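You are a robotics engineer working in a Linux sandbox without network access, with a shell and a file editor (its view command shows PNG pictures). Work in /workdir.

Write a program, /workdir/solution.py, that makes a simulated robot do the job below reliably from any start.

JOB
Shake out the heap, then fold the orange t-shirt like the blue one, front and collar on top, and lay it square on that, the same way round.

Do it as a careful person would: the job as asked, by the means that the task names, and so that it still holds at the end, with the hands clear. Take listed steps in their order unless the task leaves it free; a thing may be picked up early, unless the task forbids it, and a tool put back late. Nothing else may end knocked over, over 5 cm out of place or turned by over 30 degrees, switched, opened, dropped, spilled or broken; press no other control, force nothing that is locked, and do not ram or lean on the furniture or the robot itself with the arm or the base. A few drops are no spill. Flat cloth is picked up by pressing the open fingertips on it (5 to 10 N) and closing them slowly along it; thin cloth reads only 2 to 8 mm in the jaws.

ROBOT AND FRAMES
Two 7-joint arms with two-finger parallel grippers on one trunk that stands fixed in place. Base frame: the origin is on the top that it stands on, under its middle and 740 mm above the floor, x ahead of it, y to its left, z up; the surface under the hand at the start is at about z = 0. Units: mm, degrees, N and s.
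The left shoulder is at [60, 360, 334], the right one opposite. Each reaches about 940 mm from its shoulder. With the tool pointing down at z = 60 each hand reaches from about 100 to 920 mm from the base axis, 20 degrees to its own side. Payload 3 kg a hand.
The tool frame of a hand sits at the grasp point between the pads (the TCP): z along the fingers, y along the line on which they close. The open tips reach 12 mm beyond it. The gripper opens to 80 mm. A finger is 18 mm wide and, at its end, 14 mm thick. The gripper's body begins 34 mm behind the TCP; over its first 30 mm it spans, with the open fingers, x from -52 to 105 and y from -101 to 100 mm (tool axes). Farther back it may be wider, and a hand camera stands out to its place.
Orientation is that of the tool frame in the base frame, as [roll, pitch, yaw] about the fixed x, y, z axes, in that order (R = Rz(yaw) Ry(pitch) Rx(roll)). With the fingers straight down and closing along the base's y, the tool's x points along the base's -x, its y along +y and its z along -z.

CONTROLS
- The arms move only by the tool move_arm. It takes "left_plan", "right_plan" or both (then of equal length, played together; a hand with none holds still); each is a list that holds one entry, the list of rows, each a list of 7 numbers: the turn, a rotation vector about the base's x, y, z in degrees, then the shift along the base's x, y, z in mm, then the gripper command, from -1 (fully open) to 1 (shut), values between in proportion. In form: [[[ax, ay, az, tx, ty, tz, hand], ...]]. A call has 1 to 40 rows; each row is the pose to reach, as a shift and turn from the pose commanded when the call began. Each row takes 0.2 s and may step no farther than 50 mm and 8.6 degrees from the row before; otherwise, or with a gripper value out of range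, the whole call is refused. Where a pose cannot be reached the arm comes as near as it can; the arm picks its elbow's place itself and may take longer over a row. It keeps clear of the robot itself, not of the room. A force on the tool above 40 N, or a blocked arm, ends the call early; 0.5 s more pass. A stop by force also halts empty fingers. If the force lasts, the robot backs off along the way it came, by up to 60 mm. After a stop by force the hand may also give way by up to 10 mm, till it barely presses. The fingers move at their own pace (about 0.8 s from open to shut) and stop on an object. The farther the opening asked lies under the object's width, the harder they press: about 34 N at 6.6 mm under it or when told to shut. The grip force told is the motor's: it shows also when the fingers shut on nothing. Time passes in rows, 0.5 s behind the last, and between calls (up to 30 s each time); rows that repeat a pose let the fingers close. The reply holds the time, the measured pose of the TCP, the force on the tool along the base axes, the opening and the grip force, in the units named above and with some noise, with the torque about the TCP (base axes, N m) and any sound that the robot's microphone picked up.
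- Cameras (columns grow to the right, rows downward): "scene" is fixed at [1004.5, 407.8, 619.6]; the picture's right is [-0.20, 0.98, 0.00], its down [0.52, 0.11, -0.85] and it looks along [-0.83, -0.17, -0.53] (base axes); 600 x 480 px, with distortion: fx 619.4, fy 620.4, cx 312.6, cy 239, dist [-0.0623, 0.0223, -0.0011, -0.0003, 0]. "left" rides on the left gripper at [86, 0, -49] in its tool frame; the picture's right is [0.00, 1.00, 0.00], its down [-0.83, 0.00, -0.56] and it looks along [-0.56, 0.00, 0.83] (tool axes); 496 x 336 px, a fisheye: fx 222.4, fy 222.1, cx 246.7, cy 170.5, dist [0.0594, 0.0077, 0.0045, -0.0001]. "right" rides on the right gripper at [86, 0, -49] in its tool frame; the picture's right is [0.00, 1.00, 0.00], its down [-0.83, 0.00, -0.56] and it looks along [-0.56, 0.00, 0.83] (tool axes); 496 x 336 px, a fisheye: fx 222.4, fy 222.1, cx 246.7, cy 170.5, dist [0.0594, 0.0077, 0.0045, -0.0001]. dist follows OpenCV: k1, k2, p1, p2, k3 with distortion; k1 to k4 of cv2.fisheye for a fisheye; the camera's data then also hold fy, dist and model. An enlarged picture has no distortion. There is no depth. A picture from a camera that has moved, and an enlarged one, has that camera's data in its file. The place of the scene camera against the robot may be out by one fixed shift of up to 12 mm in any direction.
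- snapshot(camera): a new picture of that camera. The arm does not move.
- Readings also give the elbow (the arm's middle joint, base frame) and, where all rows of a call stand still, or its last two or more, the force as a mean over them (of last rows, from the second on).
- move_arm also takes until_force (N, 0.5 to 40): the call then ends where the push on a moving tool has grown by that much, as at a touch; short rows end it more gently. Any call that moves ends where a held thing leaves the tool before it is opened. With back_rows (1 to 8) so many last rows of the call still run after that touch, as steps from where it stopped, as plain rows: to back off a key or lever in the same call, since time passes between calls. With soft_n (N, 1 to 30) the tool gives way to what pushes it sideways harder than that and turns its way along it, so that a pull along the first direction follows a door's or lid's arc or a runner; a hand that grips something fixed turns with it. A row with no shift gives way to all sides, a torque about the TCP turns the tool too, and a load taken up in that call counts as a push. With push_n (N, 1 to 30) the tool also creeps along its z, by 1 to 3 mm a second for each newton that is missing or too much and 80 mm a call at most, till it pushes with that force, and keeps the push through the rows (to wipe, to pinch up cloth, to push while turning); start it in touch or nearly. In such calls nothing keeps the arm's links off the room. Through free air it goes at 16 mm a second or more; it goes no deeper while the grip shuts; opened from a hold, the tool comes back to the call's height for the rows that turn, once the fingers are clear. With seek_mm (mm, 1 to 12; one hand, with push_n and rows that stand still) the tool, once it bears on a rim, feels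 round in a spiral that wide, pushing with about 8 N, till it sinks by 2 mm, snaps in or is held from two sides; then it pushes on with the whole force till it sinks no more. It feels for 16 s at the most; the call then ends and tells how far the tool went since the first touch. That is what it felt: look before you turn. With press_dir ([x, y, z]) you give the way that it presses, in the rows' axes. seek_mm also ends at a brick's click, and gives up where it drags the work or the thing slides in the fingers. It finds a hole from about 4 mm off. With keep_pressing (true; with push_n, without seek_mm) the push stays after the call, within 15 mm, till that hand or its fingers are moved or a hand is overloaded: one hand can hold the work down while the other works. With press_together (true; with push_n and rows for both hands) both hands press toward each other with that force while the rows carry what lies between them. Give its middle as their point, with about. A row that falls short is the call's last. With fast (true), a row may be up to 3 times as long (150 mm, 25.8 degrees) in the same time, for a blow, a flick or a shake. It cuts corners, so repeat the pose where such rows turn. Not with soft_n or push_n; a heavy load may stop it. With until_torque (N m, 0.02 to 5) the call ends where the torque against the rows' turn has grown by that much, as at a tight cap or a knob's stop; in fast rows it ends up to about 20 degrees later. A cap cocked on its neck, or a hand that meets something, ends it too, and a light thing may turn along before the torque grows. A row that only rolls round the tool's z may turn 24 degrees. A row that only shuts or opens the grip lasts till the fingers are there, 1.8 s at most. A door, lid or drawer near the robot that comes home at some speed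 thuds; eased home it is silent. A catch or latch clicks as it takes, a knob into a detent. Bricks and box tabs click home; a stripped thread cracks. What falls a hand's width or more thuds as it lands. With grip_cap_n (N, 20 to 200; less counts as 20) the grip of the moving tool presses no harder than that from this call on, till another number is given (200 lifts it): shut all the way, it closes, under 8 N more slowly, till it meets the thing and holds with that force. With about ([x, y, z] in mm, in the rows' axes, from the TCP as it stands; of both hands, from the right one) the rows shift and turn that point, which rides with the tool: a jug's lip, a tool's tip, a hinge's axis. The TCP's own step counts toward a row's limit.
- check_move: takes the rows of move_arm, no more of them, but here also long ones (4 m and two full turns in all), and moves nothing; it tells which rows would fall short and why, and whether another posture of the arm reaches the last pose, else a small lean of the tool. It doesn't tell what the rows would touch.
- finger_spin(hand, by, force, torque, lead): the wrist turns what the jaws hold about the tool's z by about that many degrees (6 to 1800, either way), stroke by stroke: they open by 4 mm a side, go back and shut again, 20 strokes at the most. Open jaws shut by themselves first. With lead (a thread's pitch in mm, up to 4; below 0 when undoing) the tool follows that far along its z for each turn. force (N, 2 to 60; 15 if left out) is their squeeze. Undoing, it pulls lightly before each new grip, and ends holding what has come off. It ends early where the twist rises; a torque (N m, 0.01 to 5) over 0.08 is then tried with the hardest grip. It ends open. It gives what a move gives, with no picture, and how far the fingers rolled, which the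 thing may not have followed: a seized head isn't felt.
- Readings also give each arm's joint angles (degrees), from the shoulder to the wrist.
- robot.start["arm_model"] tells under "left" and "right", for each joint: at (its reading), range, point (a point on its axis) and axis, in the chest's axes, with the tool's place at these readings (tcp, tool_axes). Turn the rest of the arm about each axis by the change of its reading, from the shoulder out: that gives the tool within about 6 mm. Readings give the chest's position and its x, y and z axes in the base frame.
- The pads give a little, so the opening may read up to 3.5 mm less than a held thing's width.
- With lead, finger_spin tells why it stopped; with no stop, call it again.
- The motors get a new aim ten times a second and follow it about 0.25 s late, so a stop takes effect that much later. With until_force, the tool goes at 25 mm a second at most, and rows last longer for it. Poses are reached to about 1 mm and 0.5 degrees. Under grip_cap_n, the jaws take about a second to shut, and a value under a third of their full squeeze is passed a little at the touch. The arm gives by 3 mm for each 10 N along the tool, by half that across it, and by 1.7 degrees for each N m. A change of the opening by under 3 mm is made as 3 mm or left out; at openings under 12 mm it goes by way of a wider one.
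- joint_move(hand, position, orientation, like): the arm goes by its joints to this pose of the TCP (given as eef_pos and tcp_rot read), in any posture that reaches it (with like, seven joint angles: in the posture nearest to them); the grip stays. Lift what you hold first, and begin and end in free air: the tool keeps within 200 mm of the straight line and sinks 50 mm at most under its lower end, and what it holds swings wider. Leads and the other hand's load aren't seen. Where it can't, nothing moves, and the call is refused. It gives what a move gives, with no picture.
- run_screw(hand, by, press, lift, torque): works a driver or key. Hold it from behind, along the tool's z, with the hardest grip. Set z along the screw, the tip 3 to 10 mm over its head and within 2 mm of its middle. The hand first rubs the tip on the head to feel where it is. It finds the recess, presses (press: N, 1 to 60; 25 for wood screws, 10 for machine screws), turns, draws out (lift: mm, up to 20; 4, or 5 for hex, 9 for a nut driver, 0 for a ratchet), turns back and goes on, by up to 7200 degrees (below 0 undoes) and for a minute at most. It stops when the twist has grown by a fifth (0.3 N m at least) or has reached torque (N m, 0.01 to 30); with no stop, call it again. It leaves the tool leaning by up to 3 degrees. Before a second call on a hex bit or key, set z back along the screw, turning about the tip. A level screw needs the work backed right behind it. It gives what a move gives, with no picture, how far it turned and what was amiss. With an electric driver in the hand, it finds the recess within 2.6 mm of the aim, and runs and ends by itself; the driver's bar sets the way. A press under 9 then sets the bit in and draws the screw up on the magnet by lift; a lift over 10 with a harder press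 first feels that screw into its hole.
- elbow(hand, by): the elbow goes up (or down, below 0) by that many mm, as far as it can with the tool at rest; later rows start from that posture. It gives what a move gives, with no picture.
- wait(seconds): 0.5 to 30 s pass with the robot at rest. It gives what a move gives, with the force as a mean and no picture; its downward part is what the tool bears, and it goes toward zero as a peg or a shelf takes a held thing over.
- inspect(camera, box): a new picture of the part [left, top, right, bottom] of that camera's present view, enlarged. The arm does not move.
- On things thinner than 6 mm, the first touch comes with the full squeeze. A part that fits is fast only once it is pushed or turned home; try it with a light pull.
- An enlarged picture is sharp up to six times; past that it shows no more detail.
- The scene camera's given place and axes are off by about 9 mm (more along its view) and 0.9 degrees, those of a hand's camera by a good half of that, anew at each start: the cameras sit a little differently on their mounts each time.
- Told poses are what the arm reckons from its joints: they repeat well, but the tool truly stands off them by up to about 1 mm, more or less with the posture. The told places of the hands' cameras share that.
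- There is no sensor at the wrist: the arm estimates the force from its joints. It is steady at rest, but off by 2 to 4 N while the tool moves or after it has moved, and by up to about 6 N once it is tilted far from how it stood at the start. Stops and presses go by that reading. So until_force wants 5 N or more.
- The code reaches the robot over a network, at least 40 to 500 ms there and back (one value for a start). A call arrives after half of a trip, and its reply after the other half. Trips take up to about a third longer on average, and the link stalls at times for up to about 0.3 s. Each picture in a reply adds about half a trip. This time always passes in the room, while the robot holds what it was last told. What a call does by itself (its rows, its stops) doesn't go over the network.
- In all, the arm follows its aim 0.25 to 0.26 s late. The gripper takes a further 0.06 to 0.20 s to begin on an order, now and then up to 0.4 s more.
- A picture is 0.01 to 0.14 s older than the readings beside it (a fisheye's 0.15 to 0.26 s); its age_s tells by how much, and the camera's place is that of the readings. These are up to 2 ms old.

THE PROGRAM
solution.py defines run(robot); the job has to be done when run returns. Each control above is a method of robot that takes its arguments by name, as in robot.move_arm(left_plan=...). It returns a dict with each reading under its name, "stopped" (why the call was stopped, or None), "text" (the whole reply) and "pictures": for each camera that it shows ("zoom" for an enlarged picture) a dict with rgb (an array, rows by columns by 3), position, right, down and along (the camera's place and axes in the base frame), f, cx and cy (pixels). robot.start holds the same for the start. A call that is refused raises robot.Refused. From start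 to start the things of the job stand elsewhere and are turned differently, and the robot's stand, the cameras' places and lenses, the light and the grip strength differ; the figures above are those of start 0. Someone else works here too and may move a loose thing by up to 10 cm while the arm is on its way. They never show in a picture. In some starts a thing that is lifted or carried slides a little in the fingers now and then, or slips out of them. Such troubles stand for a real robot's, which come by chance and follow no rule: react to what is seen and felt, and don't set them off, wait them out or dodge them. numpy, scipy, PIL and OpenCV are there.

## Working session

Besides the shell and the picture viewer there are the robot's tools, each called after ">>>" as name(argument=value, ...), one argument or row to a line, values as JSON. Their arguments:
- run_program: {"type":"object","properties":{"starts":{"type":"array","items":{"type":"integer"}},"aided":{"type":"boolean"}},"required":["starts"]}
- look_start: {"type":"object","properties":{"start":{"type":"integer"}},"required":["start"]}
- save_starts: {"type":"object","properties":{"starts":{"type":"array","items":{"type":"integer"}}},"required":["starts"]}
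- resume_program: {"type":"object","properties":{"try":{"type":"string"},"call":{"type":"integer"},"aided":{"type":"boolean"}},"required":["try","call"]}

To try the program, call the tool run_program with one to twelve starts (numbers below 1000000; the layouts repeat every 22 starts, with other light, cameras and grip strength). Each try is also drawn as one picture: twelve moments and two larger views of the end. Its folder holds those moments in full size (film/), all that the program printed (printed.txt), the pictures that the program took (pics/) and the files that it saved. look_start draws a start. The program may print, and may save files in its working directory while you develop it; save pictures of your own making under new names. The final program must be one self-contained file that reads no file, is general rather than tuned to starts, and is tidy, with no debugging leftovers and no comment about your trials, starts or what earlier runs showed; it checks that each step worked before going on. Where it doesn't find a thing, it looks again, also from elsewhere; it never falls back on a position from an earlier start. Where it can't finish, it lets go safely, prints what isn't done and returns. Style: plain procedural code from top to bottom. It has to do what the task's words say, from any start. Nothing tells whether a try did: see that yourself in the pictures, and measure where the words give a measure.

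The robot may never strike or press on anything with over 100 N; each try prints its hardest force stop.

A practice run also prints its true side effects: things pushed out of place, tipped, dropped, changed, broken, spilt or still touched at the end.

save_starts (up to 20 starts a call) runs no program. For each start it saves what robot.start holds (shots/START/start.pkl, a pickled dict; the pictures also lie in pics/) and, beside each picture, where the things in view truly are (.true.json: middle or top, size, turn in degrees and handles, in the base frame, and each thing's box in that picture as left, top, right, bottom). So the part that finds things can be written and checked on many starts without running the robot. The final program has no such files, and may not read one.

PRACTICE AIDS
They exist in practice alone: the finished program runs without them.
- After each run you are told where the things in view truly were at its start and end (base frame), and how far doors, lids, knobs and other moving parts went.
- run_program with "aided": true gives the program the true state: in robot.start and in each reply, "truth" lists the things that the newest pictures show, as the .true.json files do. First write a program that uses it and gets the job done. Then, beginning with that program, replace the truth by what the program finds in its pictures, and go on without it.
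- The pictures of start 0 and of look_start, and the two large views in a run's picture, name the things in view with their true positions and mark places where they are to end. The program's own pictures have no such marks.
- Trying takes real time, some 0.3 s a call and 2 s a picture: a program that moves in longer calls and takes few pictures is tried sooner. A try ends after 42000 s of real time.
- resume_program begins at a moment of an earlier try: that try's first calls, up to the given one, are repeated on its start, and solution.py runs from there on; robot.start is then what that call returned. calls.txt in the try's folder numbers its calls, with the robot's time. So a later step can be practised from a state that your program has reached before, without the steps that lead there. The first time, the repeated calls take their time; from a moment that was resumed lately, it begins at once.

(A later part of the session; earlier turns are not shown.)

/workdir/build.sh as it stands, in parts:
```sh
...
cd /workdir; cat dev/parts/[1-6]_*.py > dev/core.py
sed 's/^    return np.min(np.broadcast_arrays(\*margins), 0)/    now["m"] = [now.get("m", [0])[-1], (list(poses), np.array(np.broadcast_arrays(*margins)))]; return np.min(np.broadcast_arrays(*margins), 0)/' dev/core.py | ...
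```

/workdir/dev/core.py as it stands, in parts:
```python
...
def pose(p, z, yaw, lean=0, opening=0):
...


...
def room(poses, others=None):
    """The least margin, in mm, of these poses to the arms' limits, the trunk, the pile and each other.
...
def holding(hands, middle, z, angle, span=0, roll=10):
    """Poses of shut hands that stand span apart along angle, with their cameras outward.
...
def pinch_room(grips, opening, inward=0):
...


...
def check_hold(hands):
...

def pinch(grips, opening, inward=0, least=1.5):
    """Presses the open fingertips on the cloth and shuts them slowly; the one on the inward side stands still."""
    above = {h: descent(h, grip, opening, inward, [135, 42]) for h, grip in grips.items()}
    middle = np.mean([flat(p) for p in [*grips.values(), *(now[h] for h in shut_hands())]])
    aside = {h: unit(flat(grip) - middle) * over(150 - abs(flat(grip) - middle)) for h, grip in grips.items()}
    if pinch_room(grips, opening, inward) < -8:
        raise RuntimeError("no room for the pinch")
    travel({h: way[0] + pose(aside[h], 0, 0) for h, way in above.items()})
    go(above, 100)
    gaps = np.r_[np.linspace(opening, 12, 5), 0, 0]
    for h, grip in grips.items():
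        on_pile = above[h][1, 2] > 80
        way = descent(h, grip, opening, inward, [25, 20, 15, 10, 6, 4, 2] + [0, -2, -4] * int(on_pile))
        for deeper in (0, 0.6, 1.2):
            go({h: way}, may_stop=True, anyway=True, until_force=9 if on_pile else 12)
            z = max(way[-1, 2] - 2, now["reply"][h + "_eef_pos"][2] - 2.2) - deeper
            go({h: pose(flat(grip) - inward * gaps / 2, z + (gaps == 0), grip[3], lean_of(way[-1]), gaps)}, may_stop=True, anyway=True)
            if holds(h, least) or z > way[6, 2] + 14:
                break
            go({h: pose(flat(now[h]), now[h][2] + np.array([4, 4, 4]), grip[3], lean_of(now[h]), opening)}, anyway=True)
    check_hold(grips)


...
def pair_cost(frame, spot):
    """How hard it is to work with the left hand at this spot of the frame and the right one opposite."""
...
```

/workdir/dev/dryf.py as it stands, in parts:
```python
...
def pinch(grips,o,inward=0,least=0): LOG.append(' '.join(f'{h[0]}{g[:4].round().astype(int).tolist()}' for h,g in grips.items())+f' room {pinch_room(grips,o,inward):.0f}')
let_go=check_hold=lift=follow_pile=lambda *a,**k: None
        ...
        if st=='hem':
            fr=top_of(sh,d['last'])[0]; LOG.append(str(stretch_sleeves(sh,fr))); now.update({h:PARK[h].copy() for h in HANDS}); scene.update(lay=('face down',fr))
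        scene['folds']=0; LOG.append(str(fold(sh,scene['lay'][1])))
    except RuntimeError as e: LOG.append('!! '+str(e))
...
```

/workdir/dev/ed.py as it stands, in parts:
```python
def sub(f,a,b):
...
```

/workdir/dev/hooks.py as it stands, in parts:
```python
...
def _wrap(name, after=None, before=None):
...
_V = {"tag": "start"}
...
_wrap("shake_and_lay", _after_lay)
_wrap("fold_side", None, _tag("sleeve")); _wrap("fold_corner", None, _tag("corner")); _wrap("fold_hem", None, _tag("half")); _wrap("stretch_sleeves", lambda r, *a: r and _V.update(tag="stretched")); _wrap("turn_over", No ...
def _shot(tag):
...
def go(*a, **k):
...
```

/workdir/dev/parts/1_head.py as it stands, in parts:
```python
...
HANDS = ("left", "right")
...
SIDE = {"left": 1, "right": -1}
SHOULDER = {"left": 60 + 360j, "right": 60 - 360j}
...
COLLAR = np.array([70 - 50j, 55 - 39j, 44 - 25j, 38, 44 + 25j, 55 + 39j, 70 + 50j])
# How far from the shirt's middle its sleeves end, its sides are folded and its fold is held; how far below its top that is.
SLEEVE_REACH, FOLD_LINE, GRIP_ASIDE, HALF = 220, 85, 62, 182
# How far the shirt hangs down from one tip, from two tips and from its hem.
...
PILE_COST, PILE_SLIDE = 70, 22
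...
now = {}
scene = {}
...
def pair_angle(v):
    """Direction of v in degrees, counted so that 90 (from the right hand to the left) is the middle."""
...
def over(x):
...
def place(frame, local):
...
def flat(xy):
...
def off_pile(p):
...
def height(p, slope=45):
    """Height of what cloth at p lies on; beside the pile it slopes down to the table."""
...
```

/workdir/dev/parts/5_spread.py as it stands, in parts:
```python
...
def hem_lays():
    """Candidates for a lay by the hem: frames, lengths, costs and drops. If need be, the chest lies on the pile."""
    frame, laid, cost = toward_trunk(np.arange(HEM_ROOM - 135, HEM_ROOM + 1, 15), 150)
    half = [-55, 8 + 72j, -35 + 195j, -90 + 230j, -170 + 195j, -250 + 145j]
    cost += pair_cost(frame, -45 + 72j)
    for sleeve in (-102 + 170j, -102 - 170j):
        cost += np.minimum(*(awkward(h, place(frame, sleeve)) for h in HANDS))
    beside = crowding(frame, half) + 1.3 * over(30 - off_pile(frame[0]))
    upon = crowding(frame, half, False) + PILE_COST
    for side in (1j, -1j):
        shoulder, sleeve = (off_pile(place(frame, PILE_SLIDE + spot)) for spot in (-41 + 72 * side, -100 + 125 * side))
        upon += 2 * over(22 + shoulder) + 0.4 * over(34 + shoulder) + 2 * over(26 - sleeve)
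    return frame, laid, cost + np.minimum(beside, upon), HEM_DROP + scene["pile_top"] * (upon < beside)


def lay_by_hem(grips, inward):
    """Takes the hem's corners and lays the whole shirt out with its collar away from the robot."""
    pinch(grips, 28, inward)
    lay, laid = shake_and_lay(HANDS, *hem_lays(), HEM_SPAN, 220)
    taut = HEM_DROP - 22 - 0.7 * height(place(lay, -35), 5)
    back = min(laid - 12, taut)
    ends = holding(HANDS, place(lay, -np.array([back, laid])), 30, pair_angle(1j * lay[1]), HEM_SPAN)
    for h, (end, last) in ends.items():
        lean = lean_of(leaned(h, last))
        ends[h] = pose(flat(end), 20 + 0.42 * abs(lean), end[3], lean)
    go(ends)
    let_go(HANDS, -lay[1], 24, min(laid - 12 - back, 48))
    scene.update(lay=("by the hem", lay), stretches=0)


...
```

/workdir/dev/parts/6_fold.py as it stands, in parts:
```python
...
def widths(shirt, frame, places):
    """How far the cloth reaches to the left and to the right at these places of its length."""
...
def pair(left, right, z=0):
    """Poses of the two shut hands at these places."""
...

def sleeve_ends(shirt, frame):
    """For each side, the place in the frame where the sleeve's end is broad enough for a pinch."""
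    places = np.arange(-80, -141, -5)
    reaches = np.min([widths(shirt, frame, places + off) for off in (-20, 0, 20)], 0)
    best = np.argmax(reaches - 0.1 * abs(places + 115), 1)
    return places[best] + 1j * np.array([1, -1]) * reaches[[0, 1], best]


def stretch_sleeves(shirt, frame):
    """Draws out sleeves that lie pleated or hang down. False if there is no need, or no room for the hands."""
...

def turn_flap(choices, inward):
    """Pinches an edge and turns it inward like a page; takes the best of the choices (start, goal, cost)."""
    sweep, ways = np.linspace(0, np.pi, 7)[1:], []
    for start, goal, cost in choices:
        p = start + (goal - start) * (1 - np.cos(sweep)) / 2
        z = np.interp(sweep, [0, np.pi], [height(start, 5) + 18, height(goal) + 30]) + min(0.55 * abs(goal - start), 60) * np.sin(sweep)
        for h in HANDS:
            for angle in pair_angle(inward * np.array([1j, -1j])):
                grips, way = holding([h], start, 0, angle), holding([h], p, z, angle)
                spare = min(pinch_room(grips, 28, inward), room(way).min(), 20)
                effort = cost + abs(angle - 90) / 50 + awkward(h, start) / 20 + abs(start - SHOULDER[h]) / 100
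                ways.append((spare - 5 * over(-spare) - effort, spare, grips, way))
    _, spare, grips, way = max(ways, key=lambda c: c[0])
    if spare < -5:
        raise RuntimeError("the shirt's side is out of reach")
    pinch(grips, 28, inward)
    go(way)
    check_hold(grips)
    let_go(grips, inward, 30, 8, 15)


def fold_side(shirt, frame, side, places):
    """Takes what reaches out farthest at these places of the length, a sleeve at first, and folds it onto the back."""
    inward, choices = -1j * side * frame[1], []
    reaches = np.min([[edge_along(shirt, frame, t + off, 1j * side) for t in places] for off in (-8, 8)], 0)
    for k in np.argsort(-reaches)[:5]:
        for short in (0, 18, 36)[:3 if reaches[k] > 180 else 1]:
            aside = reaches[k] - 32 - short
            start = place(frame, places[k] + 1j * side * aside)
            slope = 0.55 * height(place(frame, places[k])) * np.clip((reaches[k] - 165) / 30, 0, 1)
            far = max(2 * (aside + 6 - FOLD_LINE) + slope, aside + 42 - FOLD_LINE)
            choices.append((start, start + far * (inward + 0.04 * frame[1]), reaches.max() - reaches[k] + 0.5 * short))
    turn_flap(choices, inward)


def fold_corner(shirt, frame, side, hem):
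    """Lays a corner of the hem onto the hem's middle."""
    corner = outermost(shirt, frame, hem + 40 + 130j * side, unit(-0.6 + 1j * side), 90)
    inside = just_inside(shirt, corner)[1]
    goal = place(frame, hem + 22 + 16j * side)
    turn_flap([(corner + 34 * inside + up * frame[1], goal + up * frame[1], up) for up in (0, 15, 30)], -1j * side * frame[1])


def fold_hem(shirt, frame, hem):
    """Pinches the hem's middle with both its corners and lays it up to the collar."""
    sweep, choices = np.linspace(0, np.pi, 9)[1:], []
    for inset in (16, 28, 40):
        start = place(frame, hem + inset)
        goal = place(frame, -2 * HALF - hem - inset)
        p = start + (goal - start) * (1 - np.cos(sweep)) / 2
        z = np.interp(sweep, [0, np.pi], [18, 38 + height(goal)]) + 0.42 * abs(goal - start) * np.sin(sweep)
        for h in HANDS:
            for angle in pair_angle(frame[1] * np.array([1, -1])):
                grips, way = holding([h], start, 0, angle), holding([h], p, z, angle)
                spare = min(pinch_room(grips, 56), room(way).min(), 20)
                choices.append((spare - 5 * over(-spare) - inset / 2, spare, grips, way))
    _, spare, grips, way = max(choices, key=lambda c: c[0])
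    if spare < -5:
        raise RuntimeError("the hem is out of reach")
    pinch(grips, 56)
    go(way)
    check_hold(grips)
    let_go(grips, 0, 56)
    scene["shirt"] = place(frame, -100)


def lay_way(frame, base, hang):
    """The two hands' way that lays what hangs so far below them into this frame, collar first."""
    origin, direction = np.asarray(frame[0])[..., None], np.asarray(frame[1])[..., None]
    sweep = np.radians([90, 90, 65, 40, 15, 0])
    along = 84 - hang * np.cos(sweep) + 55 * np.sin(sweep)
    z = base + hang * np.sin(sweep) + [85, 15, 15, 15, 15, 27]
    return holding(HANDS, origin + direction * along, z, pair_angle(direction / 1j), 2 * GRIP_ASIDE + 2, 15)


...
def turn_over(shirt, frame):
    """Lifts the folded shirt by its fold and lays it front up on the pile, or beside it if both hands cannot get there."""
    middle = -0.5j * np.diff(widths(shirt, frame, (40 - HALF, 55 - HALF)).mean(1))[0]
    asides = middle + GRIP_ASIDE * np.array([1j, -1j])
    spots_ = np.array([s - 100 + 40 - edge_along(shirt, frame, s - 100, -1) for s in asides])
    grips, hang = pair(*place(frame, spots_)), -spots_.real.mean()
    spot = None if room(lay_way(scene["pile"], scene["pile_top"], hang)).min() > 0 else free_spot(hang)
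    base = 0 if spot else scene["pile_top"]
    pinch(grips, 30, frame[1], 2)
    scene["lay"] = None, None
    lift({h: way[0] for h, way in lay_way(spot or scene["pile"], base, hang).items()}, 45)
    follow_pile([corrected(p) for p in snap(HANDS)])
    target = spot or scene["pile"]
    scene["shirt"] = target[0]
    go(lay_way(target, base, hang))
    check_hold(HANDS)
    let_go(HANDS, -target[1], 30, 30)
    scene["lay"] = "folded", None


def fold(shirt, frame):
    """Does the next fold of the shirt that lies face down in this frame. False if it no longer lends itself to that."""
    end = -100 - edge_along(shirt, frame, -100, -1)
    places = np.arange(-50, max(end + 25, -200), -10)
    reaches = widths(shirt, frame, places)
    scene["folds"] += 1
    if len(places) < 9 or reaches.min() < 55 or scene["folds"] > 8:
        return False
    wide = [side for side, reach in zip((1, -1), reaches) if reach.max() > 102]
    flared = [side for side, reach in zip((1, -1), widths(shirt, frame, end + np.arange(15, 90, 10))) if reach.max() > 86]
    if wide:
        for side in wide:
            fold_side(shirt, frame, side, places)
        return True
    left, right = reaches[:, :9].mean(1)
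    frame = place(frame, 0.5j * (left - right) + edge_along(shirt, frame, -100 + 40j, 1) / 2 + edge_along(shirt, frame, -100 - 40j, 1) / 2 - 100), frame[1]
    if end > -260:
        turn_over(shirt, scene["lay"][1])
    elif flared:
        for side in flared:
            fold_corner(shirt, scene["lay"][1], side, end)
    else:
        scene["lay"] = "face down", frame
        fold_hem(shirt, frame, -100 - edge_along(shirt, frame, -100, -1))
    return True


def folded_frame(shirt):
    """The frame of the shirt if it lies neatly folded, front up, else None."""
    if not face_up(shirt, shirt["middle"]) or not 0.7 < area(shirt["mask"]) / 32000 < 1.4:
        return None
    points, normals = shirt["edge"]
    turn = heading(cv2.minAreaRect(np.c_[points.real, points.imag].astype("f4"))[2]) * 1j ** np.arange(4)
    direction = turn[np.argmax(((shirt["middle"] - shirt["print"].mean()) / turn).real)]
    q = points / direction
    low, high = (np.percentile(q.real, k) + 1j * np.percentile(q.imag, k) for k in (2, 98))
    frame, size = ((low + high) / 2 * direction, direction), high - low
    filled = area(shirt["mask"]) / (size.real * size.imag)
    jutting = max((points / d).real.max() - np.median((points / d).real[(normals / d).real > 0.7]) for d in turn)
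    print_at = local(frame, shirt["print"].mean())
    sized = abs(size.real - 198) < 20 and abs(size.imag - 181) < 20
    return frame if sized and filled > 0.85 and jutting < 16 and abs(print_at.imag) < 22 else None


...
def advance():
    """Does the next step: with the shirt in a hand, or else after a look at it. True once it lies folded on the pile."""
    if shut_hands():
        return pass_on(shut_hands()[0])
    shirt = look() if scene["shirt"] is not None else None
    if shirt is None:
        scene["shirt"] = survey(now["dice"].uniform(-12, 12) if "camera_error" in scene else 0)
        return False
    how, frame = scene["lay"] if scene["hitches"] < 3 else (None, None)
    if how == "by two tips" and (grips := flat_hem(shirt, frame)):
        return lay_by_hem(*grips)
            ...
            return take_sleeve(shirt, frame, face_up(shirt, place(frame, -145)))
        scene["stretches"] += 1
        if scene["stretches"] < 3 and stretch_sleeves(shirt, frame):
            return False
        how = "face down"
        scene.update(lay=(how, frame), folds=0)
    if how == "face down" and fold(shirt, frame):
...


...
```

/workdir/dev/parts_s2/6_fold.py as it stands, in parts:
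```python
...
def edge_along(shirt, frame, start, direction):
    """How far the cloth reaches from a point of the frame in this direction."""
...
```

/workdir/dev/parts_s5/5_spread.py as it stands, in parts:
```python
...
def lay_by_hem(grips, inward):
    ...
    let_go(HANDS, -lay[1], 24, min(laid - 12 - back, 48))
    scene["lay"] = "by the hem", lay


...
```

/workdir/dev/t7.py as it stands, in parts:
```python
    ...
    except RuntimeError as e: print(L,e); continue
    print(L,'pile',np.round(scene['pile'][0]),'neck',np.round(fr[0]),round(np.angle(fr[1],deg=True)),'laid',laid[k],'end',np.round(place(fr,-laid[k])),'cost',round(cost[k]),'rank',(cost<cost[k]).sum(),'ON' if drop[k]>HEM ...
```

```bash
cd /workdir && python3 - <<'EOF'
exec(open('dev/ed.py').read())
s=open('dev/parts/6_fold.py').read()
a=s.index('def sleeve_ends('); b=s.index('def turn_flap(')
s=s[:a]+s[b:]
a=s.index('def fold_hem('); b=s.index('def lay_way(')
s=s[:a]+'''def near_end(shirt, frame, asides, inset):
    """Places in the frame, at these distances from its middle, so far inside the end that is toward the robot."""
    return np.array([1j * s - 100 + inset - edge_along(shirt, frame, 1j * s - 100, -1) for s in asides])


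def fold_hem(shirt, frame, hem):
    """Pinches the hem's ends, with the flaps that lie on them, and lays it up to the collar."""
    sweep, choices = np.linspace(0, np.pi, 7)[1:], []
    for inset in (30, 45, 60, 75):
        left, right = widths(shirt, frame, hem + inset + np.array([-10, 0, 10])).mean(1)
        for shift in (0, -6, 6):
            span = max((left + right) - 34, 2 * GRIP_ASIDE)
            ends = hem + inset + 1j * ((left - right) / 2 + shift + np.array([0.5, -0.5]) * span)
            start, goal = ends.mean(), -2 * HALF - hem - inset + 28 + 1j * shift
            p = place(frame, start + (goal - start) * (1 - np.cos(sweep)) / 2)
            z = np.interp(sweep, [0, np.pi], [18, 38 + height(p[-1])]) + 0.39 * abs(goal - start) * np.sin(sweep)
            grips, ways = pair(*place(frame, ends)), holding(HANDS, p, z, pair_angle(1j * frame[1]), span + 2)
            spare = min(pinch_room(grips, 28, frame[1]), room(ways).min(), 4)
            choices.append((5 * spare - inset - 2 * abs(shift), spare, grips, ways))
    _, spare, grips, ways = max(choices, key=lambda c: c[0])
    if spare < -8:
        raise RuntimeError("the hem is out of reach")
    pinch(grips, 28, frame[1])
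    go(ways)
    check_hold(HANDS)
    let_go(HANDS, frame[1], 28)
    scene["shirt"] = place(frame, -100)


'''+s[b:]
s=s.replace('''    asides = middle + GRIP_ASIDE * np.array([1j, -1j])
    spots_ = np.array([s - 100 + 40 - edge_along(shirt, frame, s - 100, -1) for s in asides])
    grips, hang = pair(*place(frame, spots_)), -spots_.real.mean()
''','''    ends = near_end(shirt, frame, middle + np.array([GRIP_ASIDE, -GRIP_ASIDE]), 40)
    grips, hang = pair(*place(frame, ends)), -ends.real.mean()
''').replace('middle = -0.5j * np.diff(widths(shirt, frame, (40 - HALF, 55 - HALF)).mean(1))[0]','middle = -np.diff(widths(shirt, frame, (40 - HALF, 55 - HALF)).mean(1))[0] / 2')
s=s.replace('''        scene["stretches"] += 1
        if scene["stretches"] < 3 and stretch_sleeves(shirt, frame):
            return False
''','')
s=s.replace('for short in (0, 18, 36)[:3 if reaches[k] > 180 else 1]:','for short in (0, 18, 36) if reaches[k] > 180 else (0, -10):').replace('+ 0.5 * short))','+ 0.5 * abs(short)))')
s=s.replace('goal = place(frame, hem + 22 + 16j * side)','goal = place(frame, hem + 22 + 28j * side)')
a=s.index('def fold(shirt'); b=s.index('def folded_frame(')
s=s[:a]+'''def squared(shirt, frame):
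    """The frame, set anew on the top and the middle of a shirt whose sides are folded in."""
    top = np.mean([edge_along(shirt, frame, aside - 100, 1) for aside in (40j, -40j)]) - 100
    left, right = np.median(widths(shirt, frame, np.arange(-50, -171, -15)), 1)
    return place(frame, top + 0.5j * (left - right)), frame[1]


def fold(shirt, frame):
    """Does the next fold of the shirt that lies face down in this frame. False if it no longer lends itself to that."""
    end = np.median(near_end(shirt, frame, (-35, 0, 35), 0).real)
    places = np.arange(-50, max(end + 25, -200), -10)
    reaches = widths(shirt, frame, places)
    scene["folds"] += 1
    if len(places) < 9 or np.median(reaches, 1).min() < 55 or scene["folds"] > 7:
        return False
    wide = [side for side, reach in zip((1, -1), reaches) if reach.max() > 102]
    flared = [side for side, reach in zip((1, -1), widths(shirt, frame, end + np.arange(15, 90, 10))) if reach.max() > 83]
    if wide:
        for side in wide:
            fold_side(shirt, frame, side, places)
    elif end > -260:
        turn_over(shirt, frame)
    elif flared and (scene["folds"] < 3 or widths(shirt, frame, [end + 30]).sum() > 185):
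        for side in flared:
            fold_corner(shirt, frame, side, end)
    else:
        frame = squared(shirt, frame)
        scene["lay"] = "face down", frame
        fold_hem(shirt, frame, np.median(near_end(shirt, frame, (-55, -40, 40, 55), 0).real))
    return True


'''+s[b:]
s=s.replace('elif flared and (scene["folds"] < 3 or widths(shirt, frame, [end + 30]).sum() > 185):\n','elif flared and (scene["corners"] == 0 or widths(shirt, frame, [end + 30]).sum() > 185):\n        scene["corners"] += 1\n').replace('folds=0)','folds=0, corners=0)')
open('dev/parts/6_fold.py','w').write(s)
sub('5_','''    scene.update(lay=("by the hem", lay), stretches=0)
''','''    scene["lay"] = "by the hem", lay
''')
sub('1_','''# How far from the shirt's middle its sleeves end, its sides are folded and its fold is held; how far below its top that is.
SLEEVE_REACH, FOLD_LINE, GRIP_ASIDE, HALF = 220, 85, 62, 182''','''# How far from the shirt's middle its sides are folded and its fold is held, and how far below its top that fold lies.
FOLD_LINE, GRIP_ASIDE, HALF = 85, 62, 182''')
sub('5_','''    cost += pair_cost(frame, -45 + 72j)
''','''    cost += pair_cost(frame, -160 + 62j) + pair_cost(frame, -40 + 62j)
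    for h in HANDS:
        hem = place(frame, 55 - laid + 62j * SIDE[h])
        cost += 5 * over(305 - abs(hem - SHOULDER[h])) + 5 * over(108 - abs(hem - 70 * frame[1]))
''')
sub('5_','''        shoulder, sleeve = (off_pile(place(frame, PILE_SLIDE + spot)) for spot in (-41 + 72 * side, -100 + 125 * side))
        upon += 2 * over(22 + shoulder) + 0.4 * over(34 + shoulder) + 2 * over(26 - sleeve)
''','''        waist, sleeve = (off_pile(place(frame, PILE_SLIDE + spot)) for spot in (-150 + 62 * side, -100 + 125 * side))
        upon += 3 * over(34 - abs(waist - 6)) + 2 * over(26 - sleeve)
''')
sub('4_','''        for deeper in (0, 0.6, 1.2):
            go({h: way}, may_stop=True, anyway=True, until_force=9 if on_pile else 12)
''','''        deeper = 0
        for _ in range(3):
            go({h: way}, may_stop=True, anyway=True, until_force=9 if on_pile else 12)
''')
sub('4_','''                break
            go({h: pose(flat(now[h]), now[h][2] + np.array([4, 4, 4])''','''                break
            deeper += -1 if now["reply"]["stopped"] else 0.6
            go({h: pose(flat(now[h]), now[h][2] + np.array([4, 4, 4])''')
h=open('dev/hooks.py').read()
h=h.replace(' _wrap("stretch_sleeves", lambda r, *a: r and _V.update(tag="stretched"));','')
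open('dev/hooks.py','w').write(h)
d=open('dev/dryf.py').read().replace("LOG.append(str(stretch_sleeves(sh,fr))); ","").replace("scene['folds']=0;","scene['folds']=scene['corners']=0;")
open('dev/dryf.py','w').write(d)
t=open('dev/t7.py').read().replace('[0,-35+72j,-35-72j,-95+175j,-95-175j]','[0,-128+62j,-128-62j,-78+125j,-78-125j]'); open('dev/t7.py','w').write(t)
EOF
./build.sh; python3 dev/t7.py 70 30; python3 dev/dryf.py 053,054,058 resumed,half,corner,corners 2>&1 | cut -c1-220
```

```text
1338 dev/core.py
0 pile (534-1j) neck (636-65j) -30 laid 400 end (290+135j) cost 92 rank 0 ON off [ 38. -37. -28.  34.  34.] 0.3s
0 pile (534-1j) neck (636-65j) -30 laid 400 end (290+135j) cost 52 rank 0 ON off [ 38. -37. -28.  34.  34.] 0.2s
1 pile (186-559j) neck (485-3j) 30 laid 295 end (230-150j) cost 138 rank 5  off [547. 457. 404. 529. 423.] 0.3s
1 pile (186-559j) neck (485-3j) 30 laid 295 end (230-150j) cost 138 rank 5  off [547. 457. 404. 529. 423.] 0.2s
2 pile (313-495j) neck (676-46j) 15 laid 400 end (290-150j) cost 14 rank 0  off [487. 398. 345. 471. 363.] 0.2s
2 pile (313-495j) neck (676-46j) 15 laid 400 end (290-150j) cost 14 rank 0  off [487. 398. 345. 471. 363.] 0.2s
3 pile (393+16j) neck (449-144j) -45 laid 310 end (230+75j) cost 232 rank 4 ON off [ 64. -61.  43.   6. 117.] 0.2s
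3 pile (393+16j) neck (449-144j) -45 laid 310 end (230+75j) cost 192 rank 4 ON off [ 64. -61.  43.   6. 117.] 0.2s
4 pile (626+109j) neck (510-15j) 0 laid 385 end (125-15j) cost 74 rank 6  off [ 75. 146. 213.  92. 215.] 0.2s
4 pile (626+109j) neck (615+123j) 23 laid 400 end (245-30j) cost 43 rank 0 ON off [-63.  51.  47.  78.  35.] 0.3s
5 pile (513-10j) neck (510+0j) 0 laid 400 end (110+0j) cost 137 rank 0 ON off [-71.  53.  41.  76.  41.] 0.2s
5 pile (513-10j) neck (510+0j) 0 laid 400 end (110+0j) cost 97 rank 0 ON off [-71.  53.  41.  76.  41.] 0.2s
6 pile (512-5j) neck (621-65j) -30 laid 400 end (275+135j) cost 87 rank 0 ON off [ 44. -29. -35.  41.  27.] 0.2s
6 pile (512-5j) neck (621-65j) -30 laid 400 end (275+135j) cost 47 rank 0 ON off [ 44. -29. -35.  41.  27.] 0.2s
7 pile (431+0j) neck (528+178j) 45 laid 400 end (245-105j) cost 97 rank 0 ON off [105.  43. -28. 110.  32.] 0.2s
7 pile (431+0j) neck (528+178j) 45 laid 400 end (245-105j) cost 57 rank 0 ON off [105.  43. -28. 110.  32.] 0.2s
8 pile (543+169j) neck (435+0j) 0 laid 325 end (110+0j) cost 142 rank 10  off [105. 154. 234.  90. 251.] 0.2s
8 pile (543+169j) neck (505+185j) 30 laid 370 end (185+0j) cost 116 rank 32 ON off [-42.  71.  59. 101.  35.] 0.2s
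9 pile (420+41j) neck (498+223j) 45 laid 400 end (215-60j) cost 109 rank 0 ON off [ 74.  65. -41. 142.  23.] 0.3s
9 pile (420+41j) neck (498+223j) 45 laid 400 end (215-60j) cost 69 rank 0 ON off [ 74.  65. -41. 142.  23.] 0.2s
10 pile (581+296j) neck (675-45j) 0 laid 400 end (275-45j) cost 4 rank 0  off [240. 187. 311. 120. 369.] 0.2s
10 pile (581+296j) neck (675-45j) 0 laid 400 end (275-45j) cost 4 rank 0  off [240. 187. 311. 120. 369.] 0.2s
11 pile (602+98j) neck (600+108j) 23 laid 400 end (230-45j) cost 88 rank 1 ON off [-72.  39.  42.  74.  35.] 0.2s
11 pile (602+98j) neck (600+108j) 23 laid 400 end (230-45j) cost 48 rank 1 ON off [-72.  39.  42.  74.  35.] 0.2s
12 pile (415+56j) neck (498+223j) 45 laid 400 end (215-60j) cost 161 rank 1 ON off [ 92.  36. -46.  94.   4.] 0.2s
12 pile (415+56j) neck (498+223j) 45 laid 400 end (215-60j) cost 121 rank 1 ON off [ 92.  36. -46.  94.   4.] 0.2s
14 pile (488-22j) neck (600-78j) -23 laid 400 end (230+75j) cost 91 rank 0 ON off [ 39. -43. -27.  30.  40.] 0.2s
14 pile (488-22j) neck (600-78j) -23 laid 400 end (230+75j) cost 51 rank 0 ON off [ 39. -43. -27.  30.  40.] 0.3s
15 pile (463+74j) neck (561+31j) -23 laid 310 end (275+150j) cost 178 rank 0 ON off [ 18. -34. -28.  32.  28.] 0.2s
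15 pile (463+74j) neck (561+31j) -23 laid 310 end (275+150j) cost 138 rank 0 ON off [ 18. -34. -28.  32.  28.] 0.2s
17 pile (365-537j) neck (600-138j) -23 laid 400 end (230+15j) cost 16 rank 0  off [364. 372. 267. 446. 218.] 0.2s
17 pile (365-537j) neck (600-138j) -23 laid 400 end (230+15j) cost 16 rank 0  off [364. 372. 267. 446. 218.] 0.2s
19 pile (525-6j) neck (525-15j) 0 laid 400 end (125-15j) cost 129 rank 0 ON off [-75.  48.  43.  56.  58.] 0.2s
19 pile (525-6j) neck (525-15j) 0 laid 400 end (125-15j) cost 89 rank 0 ON off [-75.  48.  43.  56.  58.] 0.2s
053 1132 1 resumed l[391, 52, 22, -1] room 27 | l[397, -151, 22, -1] room 27 | True 0.1s
053 1132 2 corners r[371, -91, 22, 179] room 27 | True 0.0s
053 1132 3 half l[652, 120, 22, -1] room 27 | l[649, -175, 22, -181] room 33 | True 0.3s
054 1132 1 resumed r[368, -92, 22, 179] room 27 | True 0.0s
054 1132 2 half l[558, 19, 22, -92] r[554, -105, 22, 88] room 12 | True 0.1s
058 1132 1 resumed l[600, 137, 22, -180] room 27 | l[620, -192, 22, 0] room 31 | True 0.3s
058 1132 5 corner r[381, -107, 22, 178] room 27 | True 0.0s
058 1132 6 half False 0.0s
```

```bash
cd /workdir && ls && wc -l dev/parts/* && cat build.sh && cat dev/parts/1_head.py
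```

```text
__pycache__
all.py
brief.sh
build.sh
bystep.py
cm.py
dev
fold.py
fold2.py
fold3.py
hang.py
held.py
last.sh
lib0.py
mockall.sh
pics
pilemove.py
res.py
runs
sheet.py
sheet2.py
shots
show.sh
show2.sh
solution.py
start0
v1.py
xs.py
xv.py
  123 dev/parts/1_head.py
  186 dev/parts/2_arms.py
  361 dev/parts/3_sight.py
  170 dev/parts/4_cloth.py
  226 dev/parts/5_spread.py
  272 dev/parts/6_fold.py
 1338 total
#!/bin/bash
cd /workdir; cat dev/parts/[1-6]_*.py > dev/core.py
sed 's/^    return np.min(np.broadcast_arrays(\*margins), 0)/    now["m"] = [now.get("m", [0])[-1], (list(poses), np.array(np.broadcast_arrays(*margins)))]; return np.min(np.broadcast_arrays(*margins), 0)/' dev/core.py | cat - dev/hooks.py "$@" > solution.py; python3 -m py_compile solution.py && wc -l dev/core.py
"""Shakes out the orange t-shirt, folds it like the blue one and lays it square on that.

The shirt is passed from tip to tip till it hangs by its sleeves, then laid face down by its hem. Its
sleeves are folded across the back, it is lifted by the shoulders, so that its sides close behind it, and laid
onto the pile in an S, front and collar on top. Every step is chosen from a new picture, so a step that failed
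is simply done again.

Places on the table are complex numbers, x + iy in mm. A frame is a pair (origin, direction).
A pose of a hand is [x, y, z, yaw, lean x, lean y, opening]: at yaw 0 the fingers close along y with
the camera on the robot's side, and the wrist leans by so many degrees toward x and y.
"""
import cv2
import numpy as np
from scipy.optimize import least_squares
from scipy.spatial import ConvexHull
from scipy.spatial.transform import Rotation

HANDS = ("left", "right")
OTHER = {"left": "right", "right": "left"}
SIDE = {"left": 1, "right": -1}
SHOULDER = {"left": 60 + 360j, "right": 60 - 360j}
SHOULDER_Z, UPPER_ARM, FOREARM = 334, 327, 393
CAMERA = np.array([86.0, 0, -49])
PARK = {h: np.array([460, 570 * SIDE[h], 340, -50 * SIDE[h], 0, 0, 80.0]) for h in HANDS}
# Balls (x, y, z, radius) that enclose a hand, in its tool frame, and the trunk, in the base frame.
HAND_BALLS = np.array([[0, y, -68, 36] for y in (-70, -35, 0, 35, 70)]
                      + [[0, 0, z, r] for z, r in ((-120, 50), (-165, 52), (-207, 58), (-245, 52))]
                      + [[86, 0, -52, 27], [0, 30, -15, 20], [0, -30, -15, 20]], float)
TRUNK_BALLS = np.array([[0, 0, z, 55 if z < 160 else 25] for z in range(30, 800, 55)], float)
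# The lowest points of a shut hand, and the way in which they move as it opens.
UNDERSIDE = np.array([[0, -14, 12], [0, 14, 12], [100, 0, -34]] + [[x, y, -36] for x in (-25, 25) for y in (-90, -45, 45, 90)])
JAWS = np.sign(UNDERSIDE) * [0, 1, 0] * (UNDERSIDE[:, 2:] > 0)
# At this height of the tool its fingertips press on thin cloth but just miss the bare table.
PINCH_Z = 13.4

# Half outlines: the real part runs toward the collar, the imaginary part to the side.
TOP = [-13, -1 + 46j, -27 + 100j, -42 + 140j, -58 + 170j]
SLEEVE = [-100 + 218j, -170 + 185j, -168 + 146j]
HEM = [0, 143j, -70 + 143j]
FOLDED = [87, 94 + 43j, 64 + 84j, -84 + 77j, -95]
COLLAR = np.array([70 - 50j, 55 - 39j, 44 - 25j, 38, 44 + 25j, 55 + 39j, 70 + 50j])
# How far from the shirt's middle its sides are folded and its fold is held, and how far below its top that fold lies.
FOLD_LINE, GRIP_ASIDE, HALF = 85, 62, 182
# How far the shirt hangs down from one tip, from two tips and from its hem.
TIP_DROP, TIPS_DROP, HEM_DROP = 420, 305, 362
# How far apart the hands hold two tips at most and the hem, and how far they like to draw back with the hem.
TIPS_SPAN, HEM_SPAN, HEM_ROOM = 355, 256, 400
# What it costs, in mm of that way, to lay the chest on the pile, and how much farther it then comes to lie.
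PILE_COST, PILE_SLIDE = 70, 22
GRIP_ANGLES = 90 + np.arange(-120, 121, 15)
ROUNDS = 60

CELL = 2.5
GRID = np.arange(-100, 950, CELL)[:, None] + 1j * np.arange(-850, 850, CELL)

now = {}
scene = {}


# ---------------------------------------------------------------- plane geometry

def unit(v):
    return v / (np.abs(v) + 1e-9)


def heading(degrees):
    return np.exp(1j * np.radians(degrees))


def pair_angle(v):
    """Direction of v in degrees, counted so that 90 (from the right hand to the left) is the middle."""
    return (np.angle(v, deg=True) + 90) % 360 - 90


def over(x):
    return np.maximum(x, 0)


def place(frame, local):
    return frame[0] + frame[1] * local


def local(frame, p):
    return (p - frame[0]) / frame[1]


def in_space(p, z):
    return np.stack(np.broadcast_arrays(np.real(p), np.imag(p), z), -1)


def flat(xy):
    return xy[..., 0] + 1j * xy[..., 1]


def length(v):
    return np.linalg.norm(v, axis=-1, keepdims=True) + 1e-9


def mirrored(half):
    """The whole outline, from the end of one half round to the end of the other."""
    half = np.array(half, complex)
    return np.r_[half[half.imag > 0][::-1].conj(), half]


def convex_sides(corners):
    sides = ConvexHull(np.c_[corners.real, corners.imag]).equations
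    return flat(sides), -sides[:, 2]


def outside(sides, p):
    """How far p lies outside a convex shape (below 0: inside)."""
    return ((np.asarray(p)[..., None] * sides[0].conj()).real - sides[1]).max(-1)


def off_pile(p):
    return outside(convex_sides(place(scene["pile"], mirrored(FOLDED))), p)


def height(p, slope=45):
    """Height of what cloth at p lies on; beside the pile it slopes down to the table."""
    return scene["pile_top"] * np.clip(1 - off_pile(p) / slope, 0, 1)
```

```bash
cd /workdir && cat dev/parts/2_*.py
```

```text
# ---------------------------------------------------------------- the arms

def pose(p, z, yaw, lean=0, opening=0):
    return np.stack(np.broadcast_arrays(np.real(p), np.imag(p), z, yaw, np.real(lean), np.imag(lean), opening), -1) * 1.0


def lean_of(poses):
    return flat(poses[..., 4:])


def leaning(lean):
    return Rotation.from_rotvec(in_space(1j * lean, 0).reshape(-1, 3), degrees=True)


def tool_axes(poses):
    """The tool's x, y and z as rows."""
    yaw = heading(poses[..., 3])
    upright = np.stack([in_space(-yaw, 0), in_space(1j * yaw, 0), in_space(0 * yaw, -1)], -2)
    return upright @ leaning(lean_of(poses)).inv().as_matrix().reshape(upright.shape)


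def turn_of(poses):
    return Rotation.from_matrix(tool_axes(poses).swapaxes(-1, -2))


def across(v, axis):
    v = v - (v * axis).sum(-1, keepdims=True) * axis
    return v / length(v)


def wrist(h, poses):
    """The wrist's middle and the flange, as seen from the shoulder."""
    slant = heading(abs(lean_of(poses)))
    up = in_space(unit(lean_of(poses)) * slant.imag, slant.real)
    flange = poses[..., :3] + 210 * up - in_space(SHOULDER[h], SHOULDER_Z)
    return flange - 88 * across(flange, up), flange


def elbow(middle):
    """Where the elbow stands over an arm whose wrist has this middle."""
    reach = length(middle)
    along = (UPPER_ARM**2 + reach**2 - FOREARM**2) / (2 * reach)
    return middle / reach * along + across(np.eye(3)[2], middle / reach) * np.sqrt(over(UPPER_ARM**2 - along**2))


def leaned(h, poses):
    """The poses, leaning just enough to keep the wrist in easy reach and off the trunk, and the elbow off a wall behind.

    Near the table the jaws stay level.
    """
    tried = np.repeat(poses[..., None, :], 28, -2)
    radial, yaw, free = flat(tried) - SHOULDER[h], heading(tried[..., 3]), 1.5 * over(tried[..., 2] - 20)
    near = np.hypot(abs(radial), tried[..., 2] + 210 - SHOULDER_Z) < 620
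    lean = lean_of(tried) + np.arange(0, 56, 2) * np.where(near, unit(unit(radial) + 2), -unit(radial))
    lean = np.clip((lean / yaw).real, -12 - free, 24 + free) + 1j * np.clip((lean / yaw).imag, -free, free)
    tried[..., 4], tried[..., 5] = (lean * yaw).real, (lean * yaw).imag
    middle, flange = wrist(h, tried)
    strain = over(228 - length(middle)[..., 0]) + over(length(middle)[..., 0] - 690) + over(265 - abs(flat(flange)))
    strain += over(-(flat(elbow(middle)) / unit(flat(middle))).real - 85) + over(190 - abs(flat(middle) + SHOULDER[h]))
    return np.take_along_axis(tried, strain.round().argmin(-1)[..., None, None], -2)[..., 0, :]


def arm_balls(h, poses):
    w = wrist(h, poses)[0]
    bend = elbow(w)
    links = [bend + (w - bend) * k for k in np.linspace(0, 1, 6)] + [bend * k for k in (0, 0.35, 0.7)]
    links += [0 * w - [0, 0, down] for down in (90, 180, 270)] + [w + in_space(-60j * SIDE[h] * unit(flat(w)), 0)]
    centres = np.concatenate([poses[..., None, :3] + HAND_BALLS[:, :3] @ tool_axes(poses),
                              np.stack(links, -2) + in_space(SHOULDER[h], SHOULDER_Z)], -2)
    return centres, np.r_[HAND_BALLS[:, 3], 84, 84, 80, 76, 70, 66, [70] * 3, 80, 80, 90, 78]


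def clearance(a, b):
    apart = np.linalg.norm(a[0][..., :, None, :] - b[0][..., None, :, :], axis=-1)
    return (apart - a[1][:, None] - b[1]).min((-1, -2))


def shut_hands():
    return [h for h in HANDS if now[h][6] == 0]


def room(poses, others=None):
    """The least margin, in mm, of these poses to the arms' limits, the trunk, the pile and each other.

    Unless others tells where it is, a hand without poses is taken to hold still if shut, else to park.
    """
    others = others or {**PARK, **{h: now[h] for h in shut_hands()}}
    poses = {h: leaned(h, p) for h, p in poses.items()}
    balls = {h: arm_balls(h, poses.get(h, others[h])) for h in HANDS}
    margins = [clearance(balls["left"], balls["right"])]
    for h, p in poses.items():
        middle, flange = wrist(h, p)
        reach = length(middle)[..., 0]
        twist = SIDE[h] * (np.angle(flat(flange), deg=True) - p[..., 3]) - 45
        margins += [2 * (reach - 214), 2 * (706 - reach), 3 * (155 - abs(twist)), abs(flat(middle) + SHOULDER[h]) - 170,
                    clearance((balls[h][0], np.minimum(balls[h][1], 62)), (TRUNK_BALLS[:, :3], TRUNK_BALLS[:, 3])) - 8]
        if "pile" in scene:
            low = p[..., None, :3] + (UNDERSIDE + JAWS * p[..., None, 6:] / 2) @ tool_axes(p)
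            margins.append(8 * (low[..., 2] - height(flat(low), 18) + 2).min(-1))
    return np.min(np.broadcast_arrays(*margins), 0)


def take_bearings(hands):
    """Takes the measured poses as those from which the next rows are counted."""
    for h in hands:
        side, _, fingers = Rotation.from_euler("xyz", now["reply"][h + "_tcp_rot"], degrees=True).as_matrix().T
        lean = -unit(flat(fingers)) * np.degrees(np.arctan2(abs(flat(fingers)), -fingers[2]))
        middle = -90 * SIDE[h]
        yaw = middle + np.angle(-flat(leaning(-lean).apply(side)[0]) / heading(middle), deg=True)
        opening = min(now["reply"][h + "_opening"], 80)
        now[h] = np.r_[now["reply"][h + "_eef_pos"], yaw, lean.real, lean.imag, opening * (opening > 20)]


def rows_through(ways, speed):
    """Rows from the present poses through the waypoints, in steps of at most speed mm."""
    stops = {h: np.vstack([now[h], leaned(h, np.array(way, ndmin=2))]) for h, way in ways.items()}
    legs = np.array([np.diff(s, axis=0) for s in stops.values()])
    need = np.maximum(length(legs[..., :3]) / speed, length(legs[..., 3:6]) / (speed / 6))
    counts = np.ceil(need.max(0)[:, 0]).astype(int)
    rows = {}
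    for h, s in stops.items():
        rows[h] = np.vstack([np.linspace(a, b, n + 1)[1:] for a, b, n in zip(s, s[1:], counts)])
        rows[h][:, 6] = np.repeat(s[1:, 6], counts)
    return rows


def go(ways, speed=45, may_stop=False, anyway=False, **options):
    """Moves the hands through their waypoints; raises RuntimeError where that does not come off."""
    rows = rows_through(rows_through(ways, speed), speed * 1.08)
    if not anyway and room(rows, now).min() < min(-8, room({h: now[h] for h in rows}, now) - 2):
        raise RuntimeError("no room for the move")
    for first in range(0, len(next(iter(rows.values()))), 40):
        plans = {}
        for h in rows:
            part = rows[h][first:first + 40]
            turns = (turn_of(part) * turn_of(now[h]).inv()).as_rotvec(degrees=True)
            plans[h + "_plan"] = [np.c_[turns, part[:, :3] - now[h][:3], 1 - part[:, 6] / 40].tolist()]
        now["reply"] = reply = now["robot"].move_arm(**plans, **options, fast=speed > 45)
        now.update({h: rows[h][:first + 40][-1] for h in rows})
        if reply["stopped"] or any(length(now[h][:3] - reply[h + "_eef_pos"]) > 12 for h in rows):
            take_bearings(rows)
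            if not may_stop:
                raise RuntimeError(reply["stopped"] or "a hand fell short")


def arc(h, start, goal):
    """Waypoints that lead round the arm's own shoulder, well above the table."""
    way = np.linspace(start, goal, 4 + int(length((goal - start)[:4])[0] / 60))
    ends = flat(way[[0, -1]]) - SHOULDER[h]
    p = SHOULDER[h] + np.linspace(*abs(ends), len(way)) * np.exp(1j * np.linspace(*np.angle(ends), len(way)))
    return np.vstack([pose(p, np.maximum(way[:, 2], 150), way[:, 3], lean_of(way), goal[6])[1:-1], goal])


def swing(h, goal):
    """Takes an empty hand to this pose by its joints, with the elbow straight above the arm."""
    w, flange = wrist(h, goal)
    reach, bearing = length(w)[0], np.angle(flat(flange), deg=True)
    raised = np.degrees(np.arcsin(w[2] / reach) + np.arccos((UPPER_ARM**2 + reach**2 - FOREARM**2) / (2 * UPPER_ARM * reach)))
    bend = 206.7 - np.degrees(np.arccos((UPPER_ARM**2 + FOREARM**2 - reach**2) / (2 * UPPER_ARM * FOREARM)))
    joints = np.array([-SIDE[h] * bearing, 75.4 - raised, 0, bend, 0, 104.6 + raised - bend, SIDE[h] * (goal[3] - bearing)])
    try:
        now["reply"] = now["robot"].joint_move(hand=h, position=goal[:3].tolist(), like=joints.tolist(),
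                                               orientation=turn_of(goal).as_euler("xyz", degrees=True).tolist())
    except now["robot"].Refused:
        return go({h: arc(h, now[h], goal)}, 100)
    take_bearings([h])
    if length(now[h][:3] - goal[:3]) > 12:
        raise RuntimeError(now["reply"]["stopped"] or "a hand fell short")


def travel(goals):
    """Takes the empty hands to these poses, in an order that keeps them apart. An empty hand with none parks."""
    def merit(order):
        places, least = dict(now), 25
        for h, goal in order:
            least = min(least, room({h: arc(h, places[h], goal)}, places).min())
            places[h] = goal
        return least - 3 * len(order)

    moves = [(h, leaned(h, goals.get(h, PARK[h]))) for h in HANDS if h not in shut_hands()]
    moves = sorted(((h, goal) for h, goal in moves if length((goal - now[h])[:6]) > 8), key=lambda m: m[0] in goals)
    orders = [moves, moves[::-1]]
    orders += [[(h, PARK[h]) for h, _ in order[-count:]] + order for order in orders for count in (1, 2)]
    for h, goal in max(orders, key=merit):
        swing(h, goal)
```

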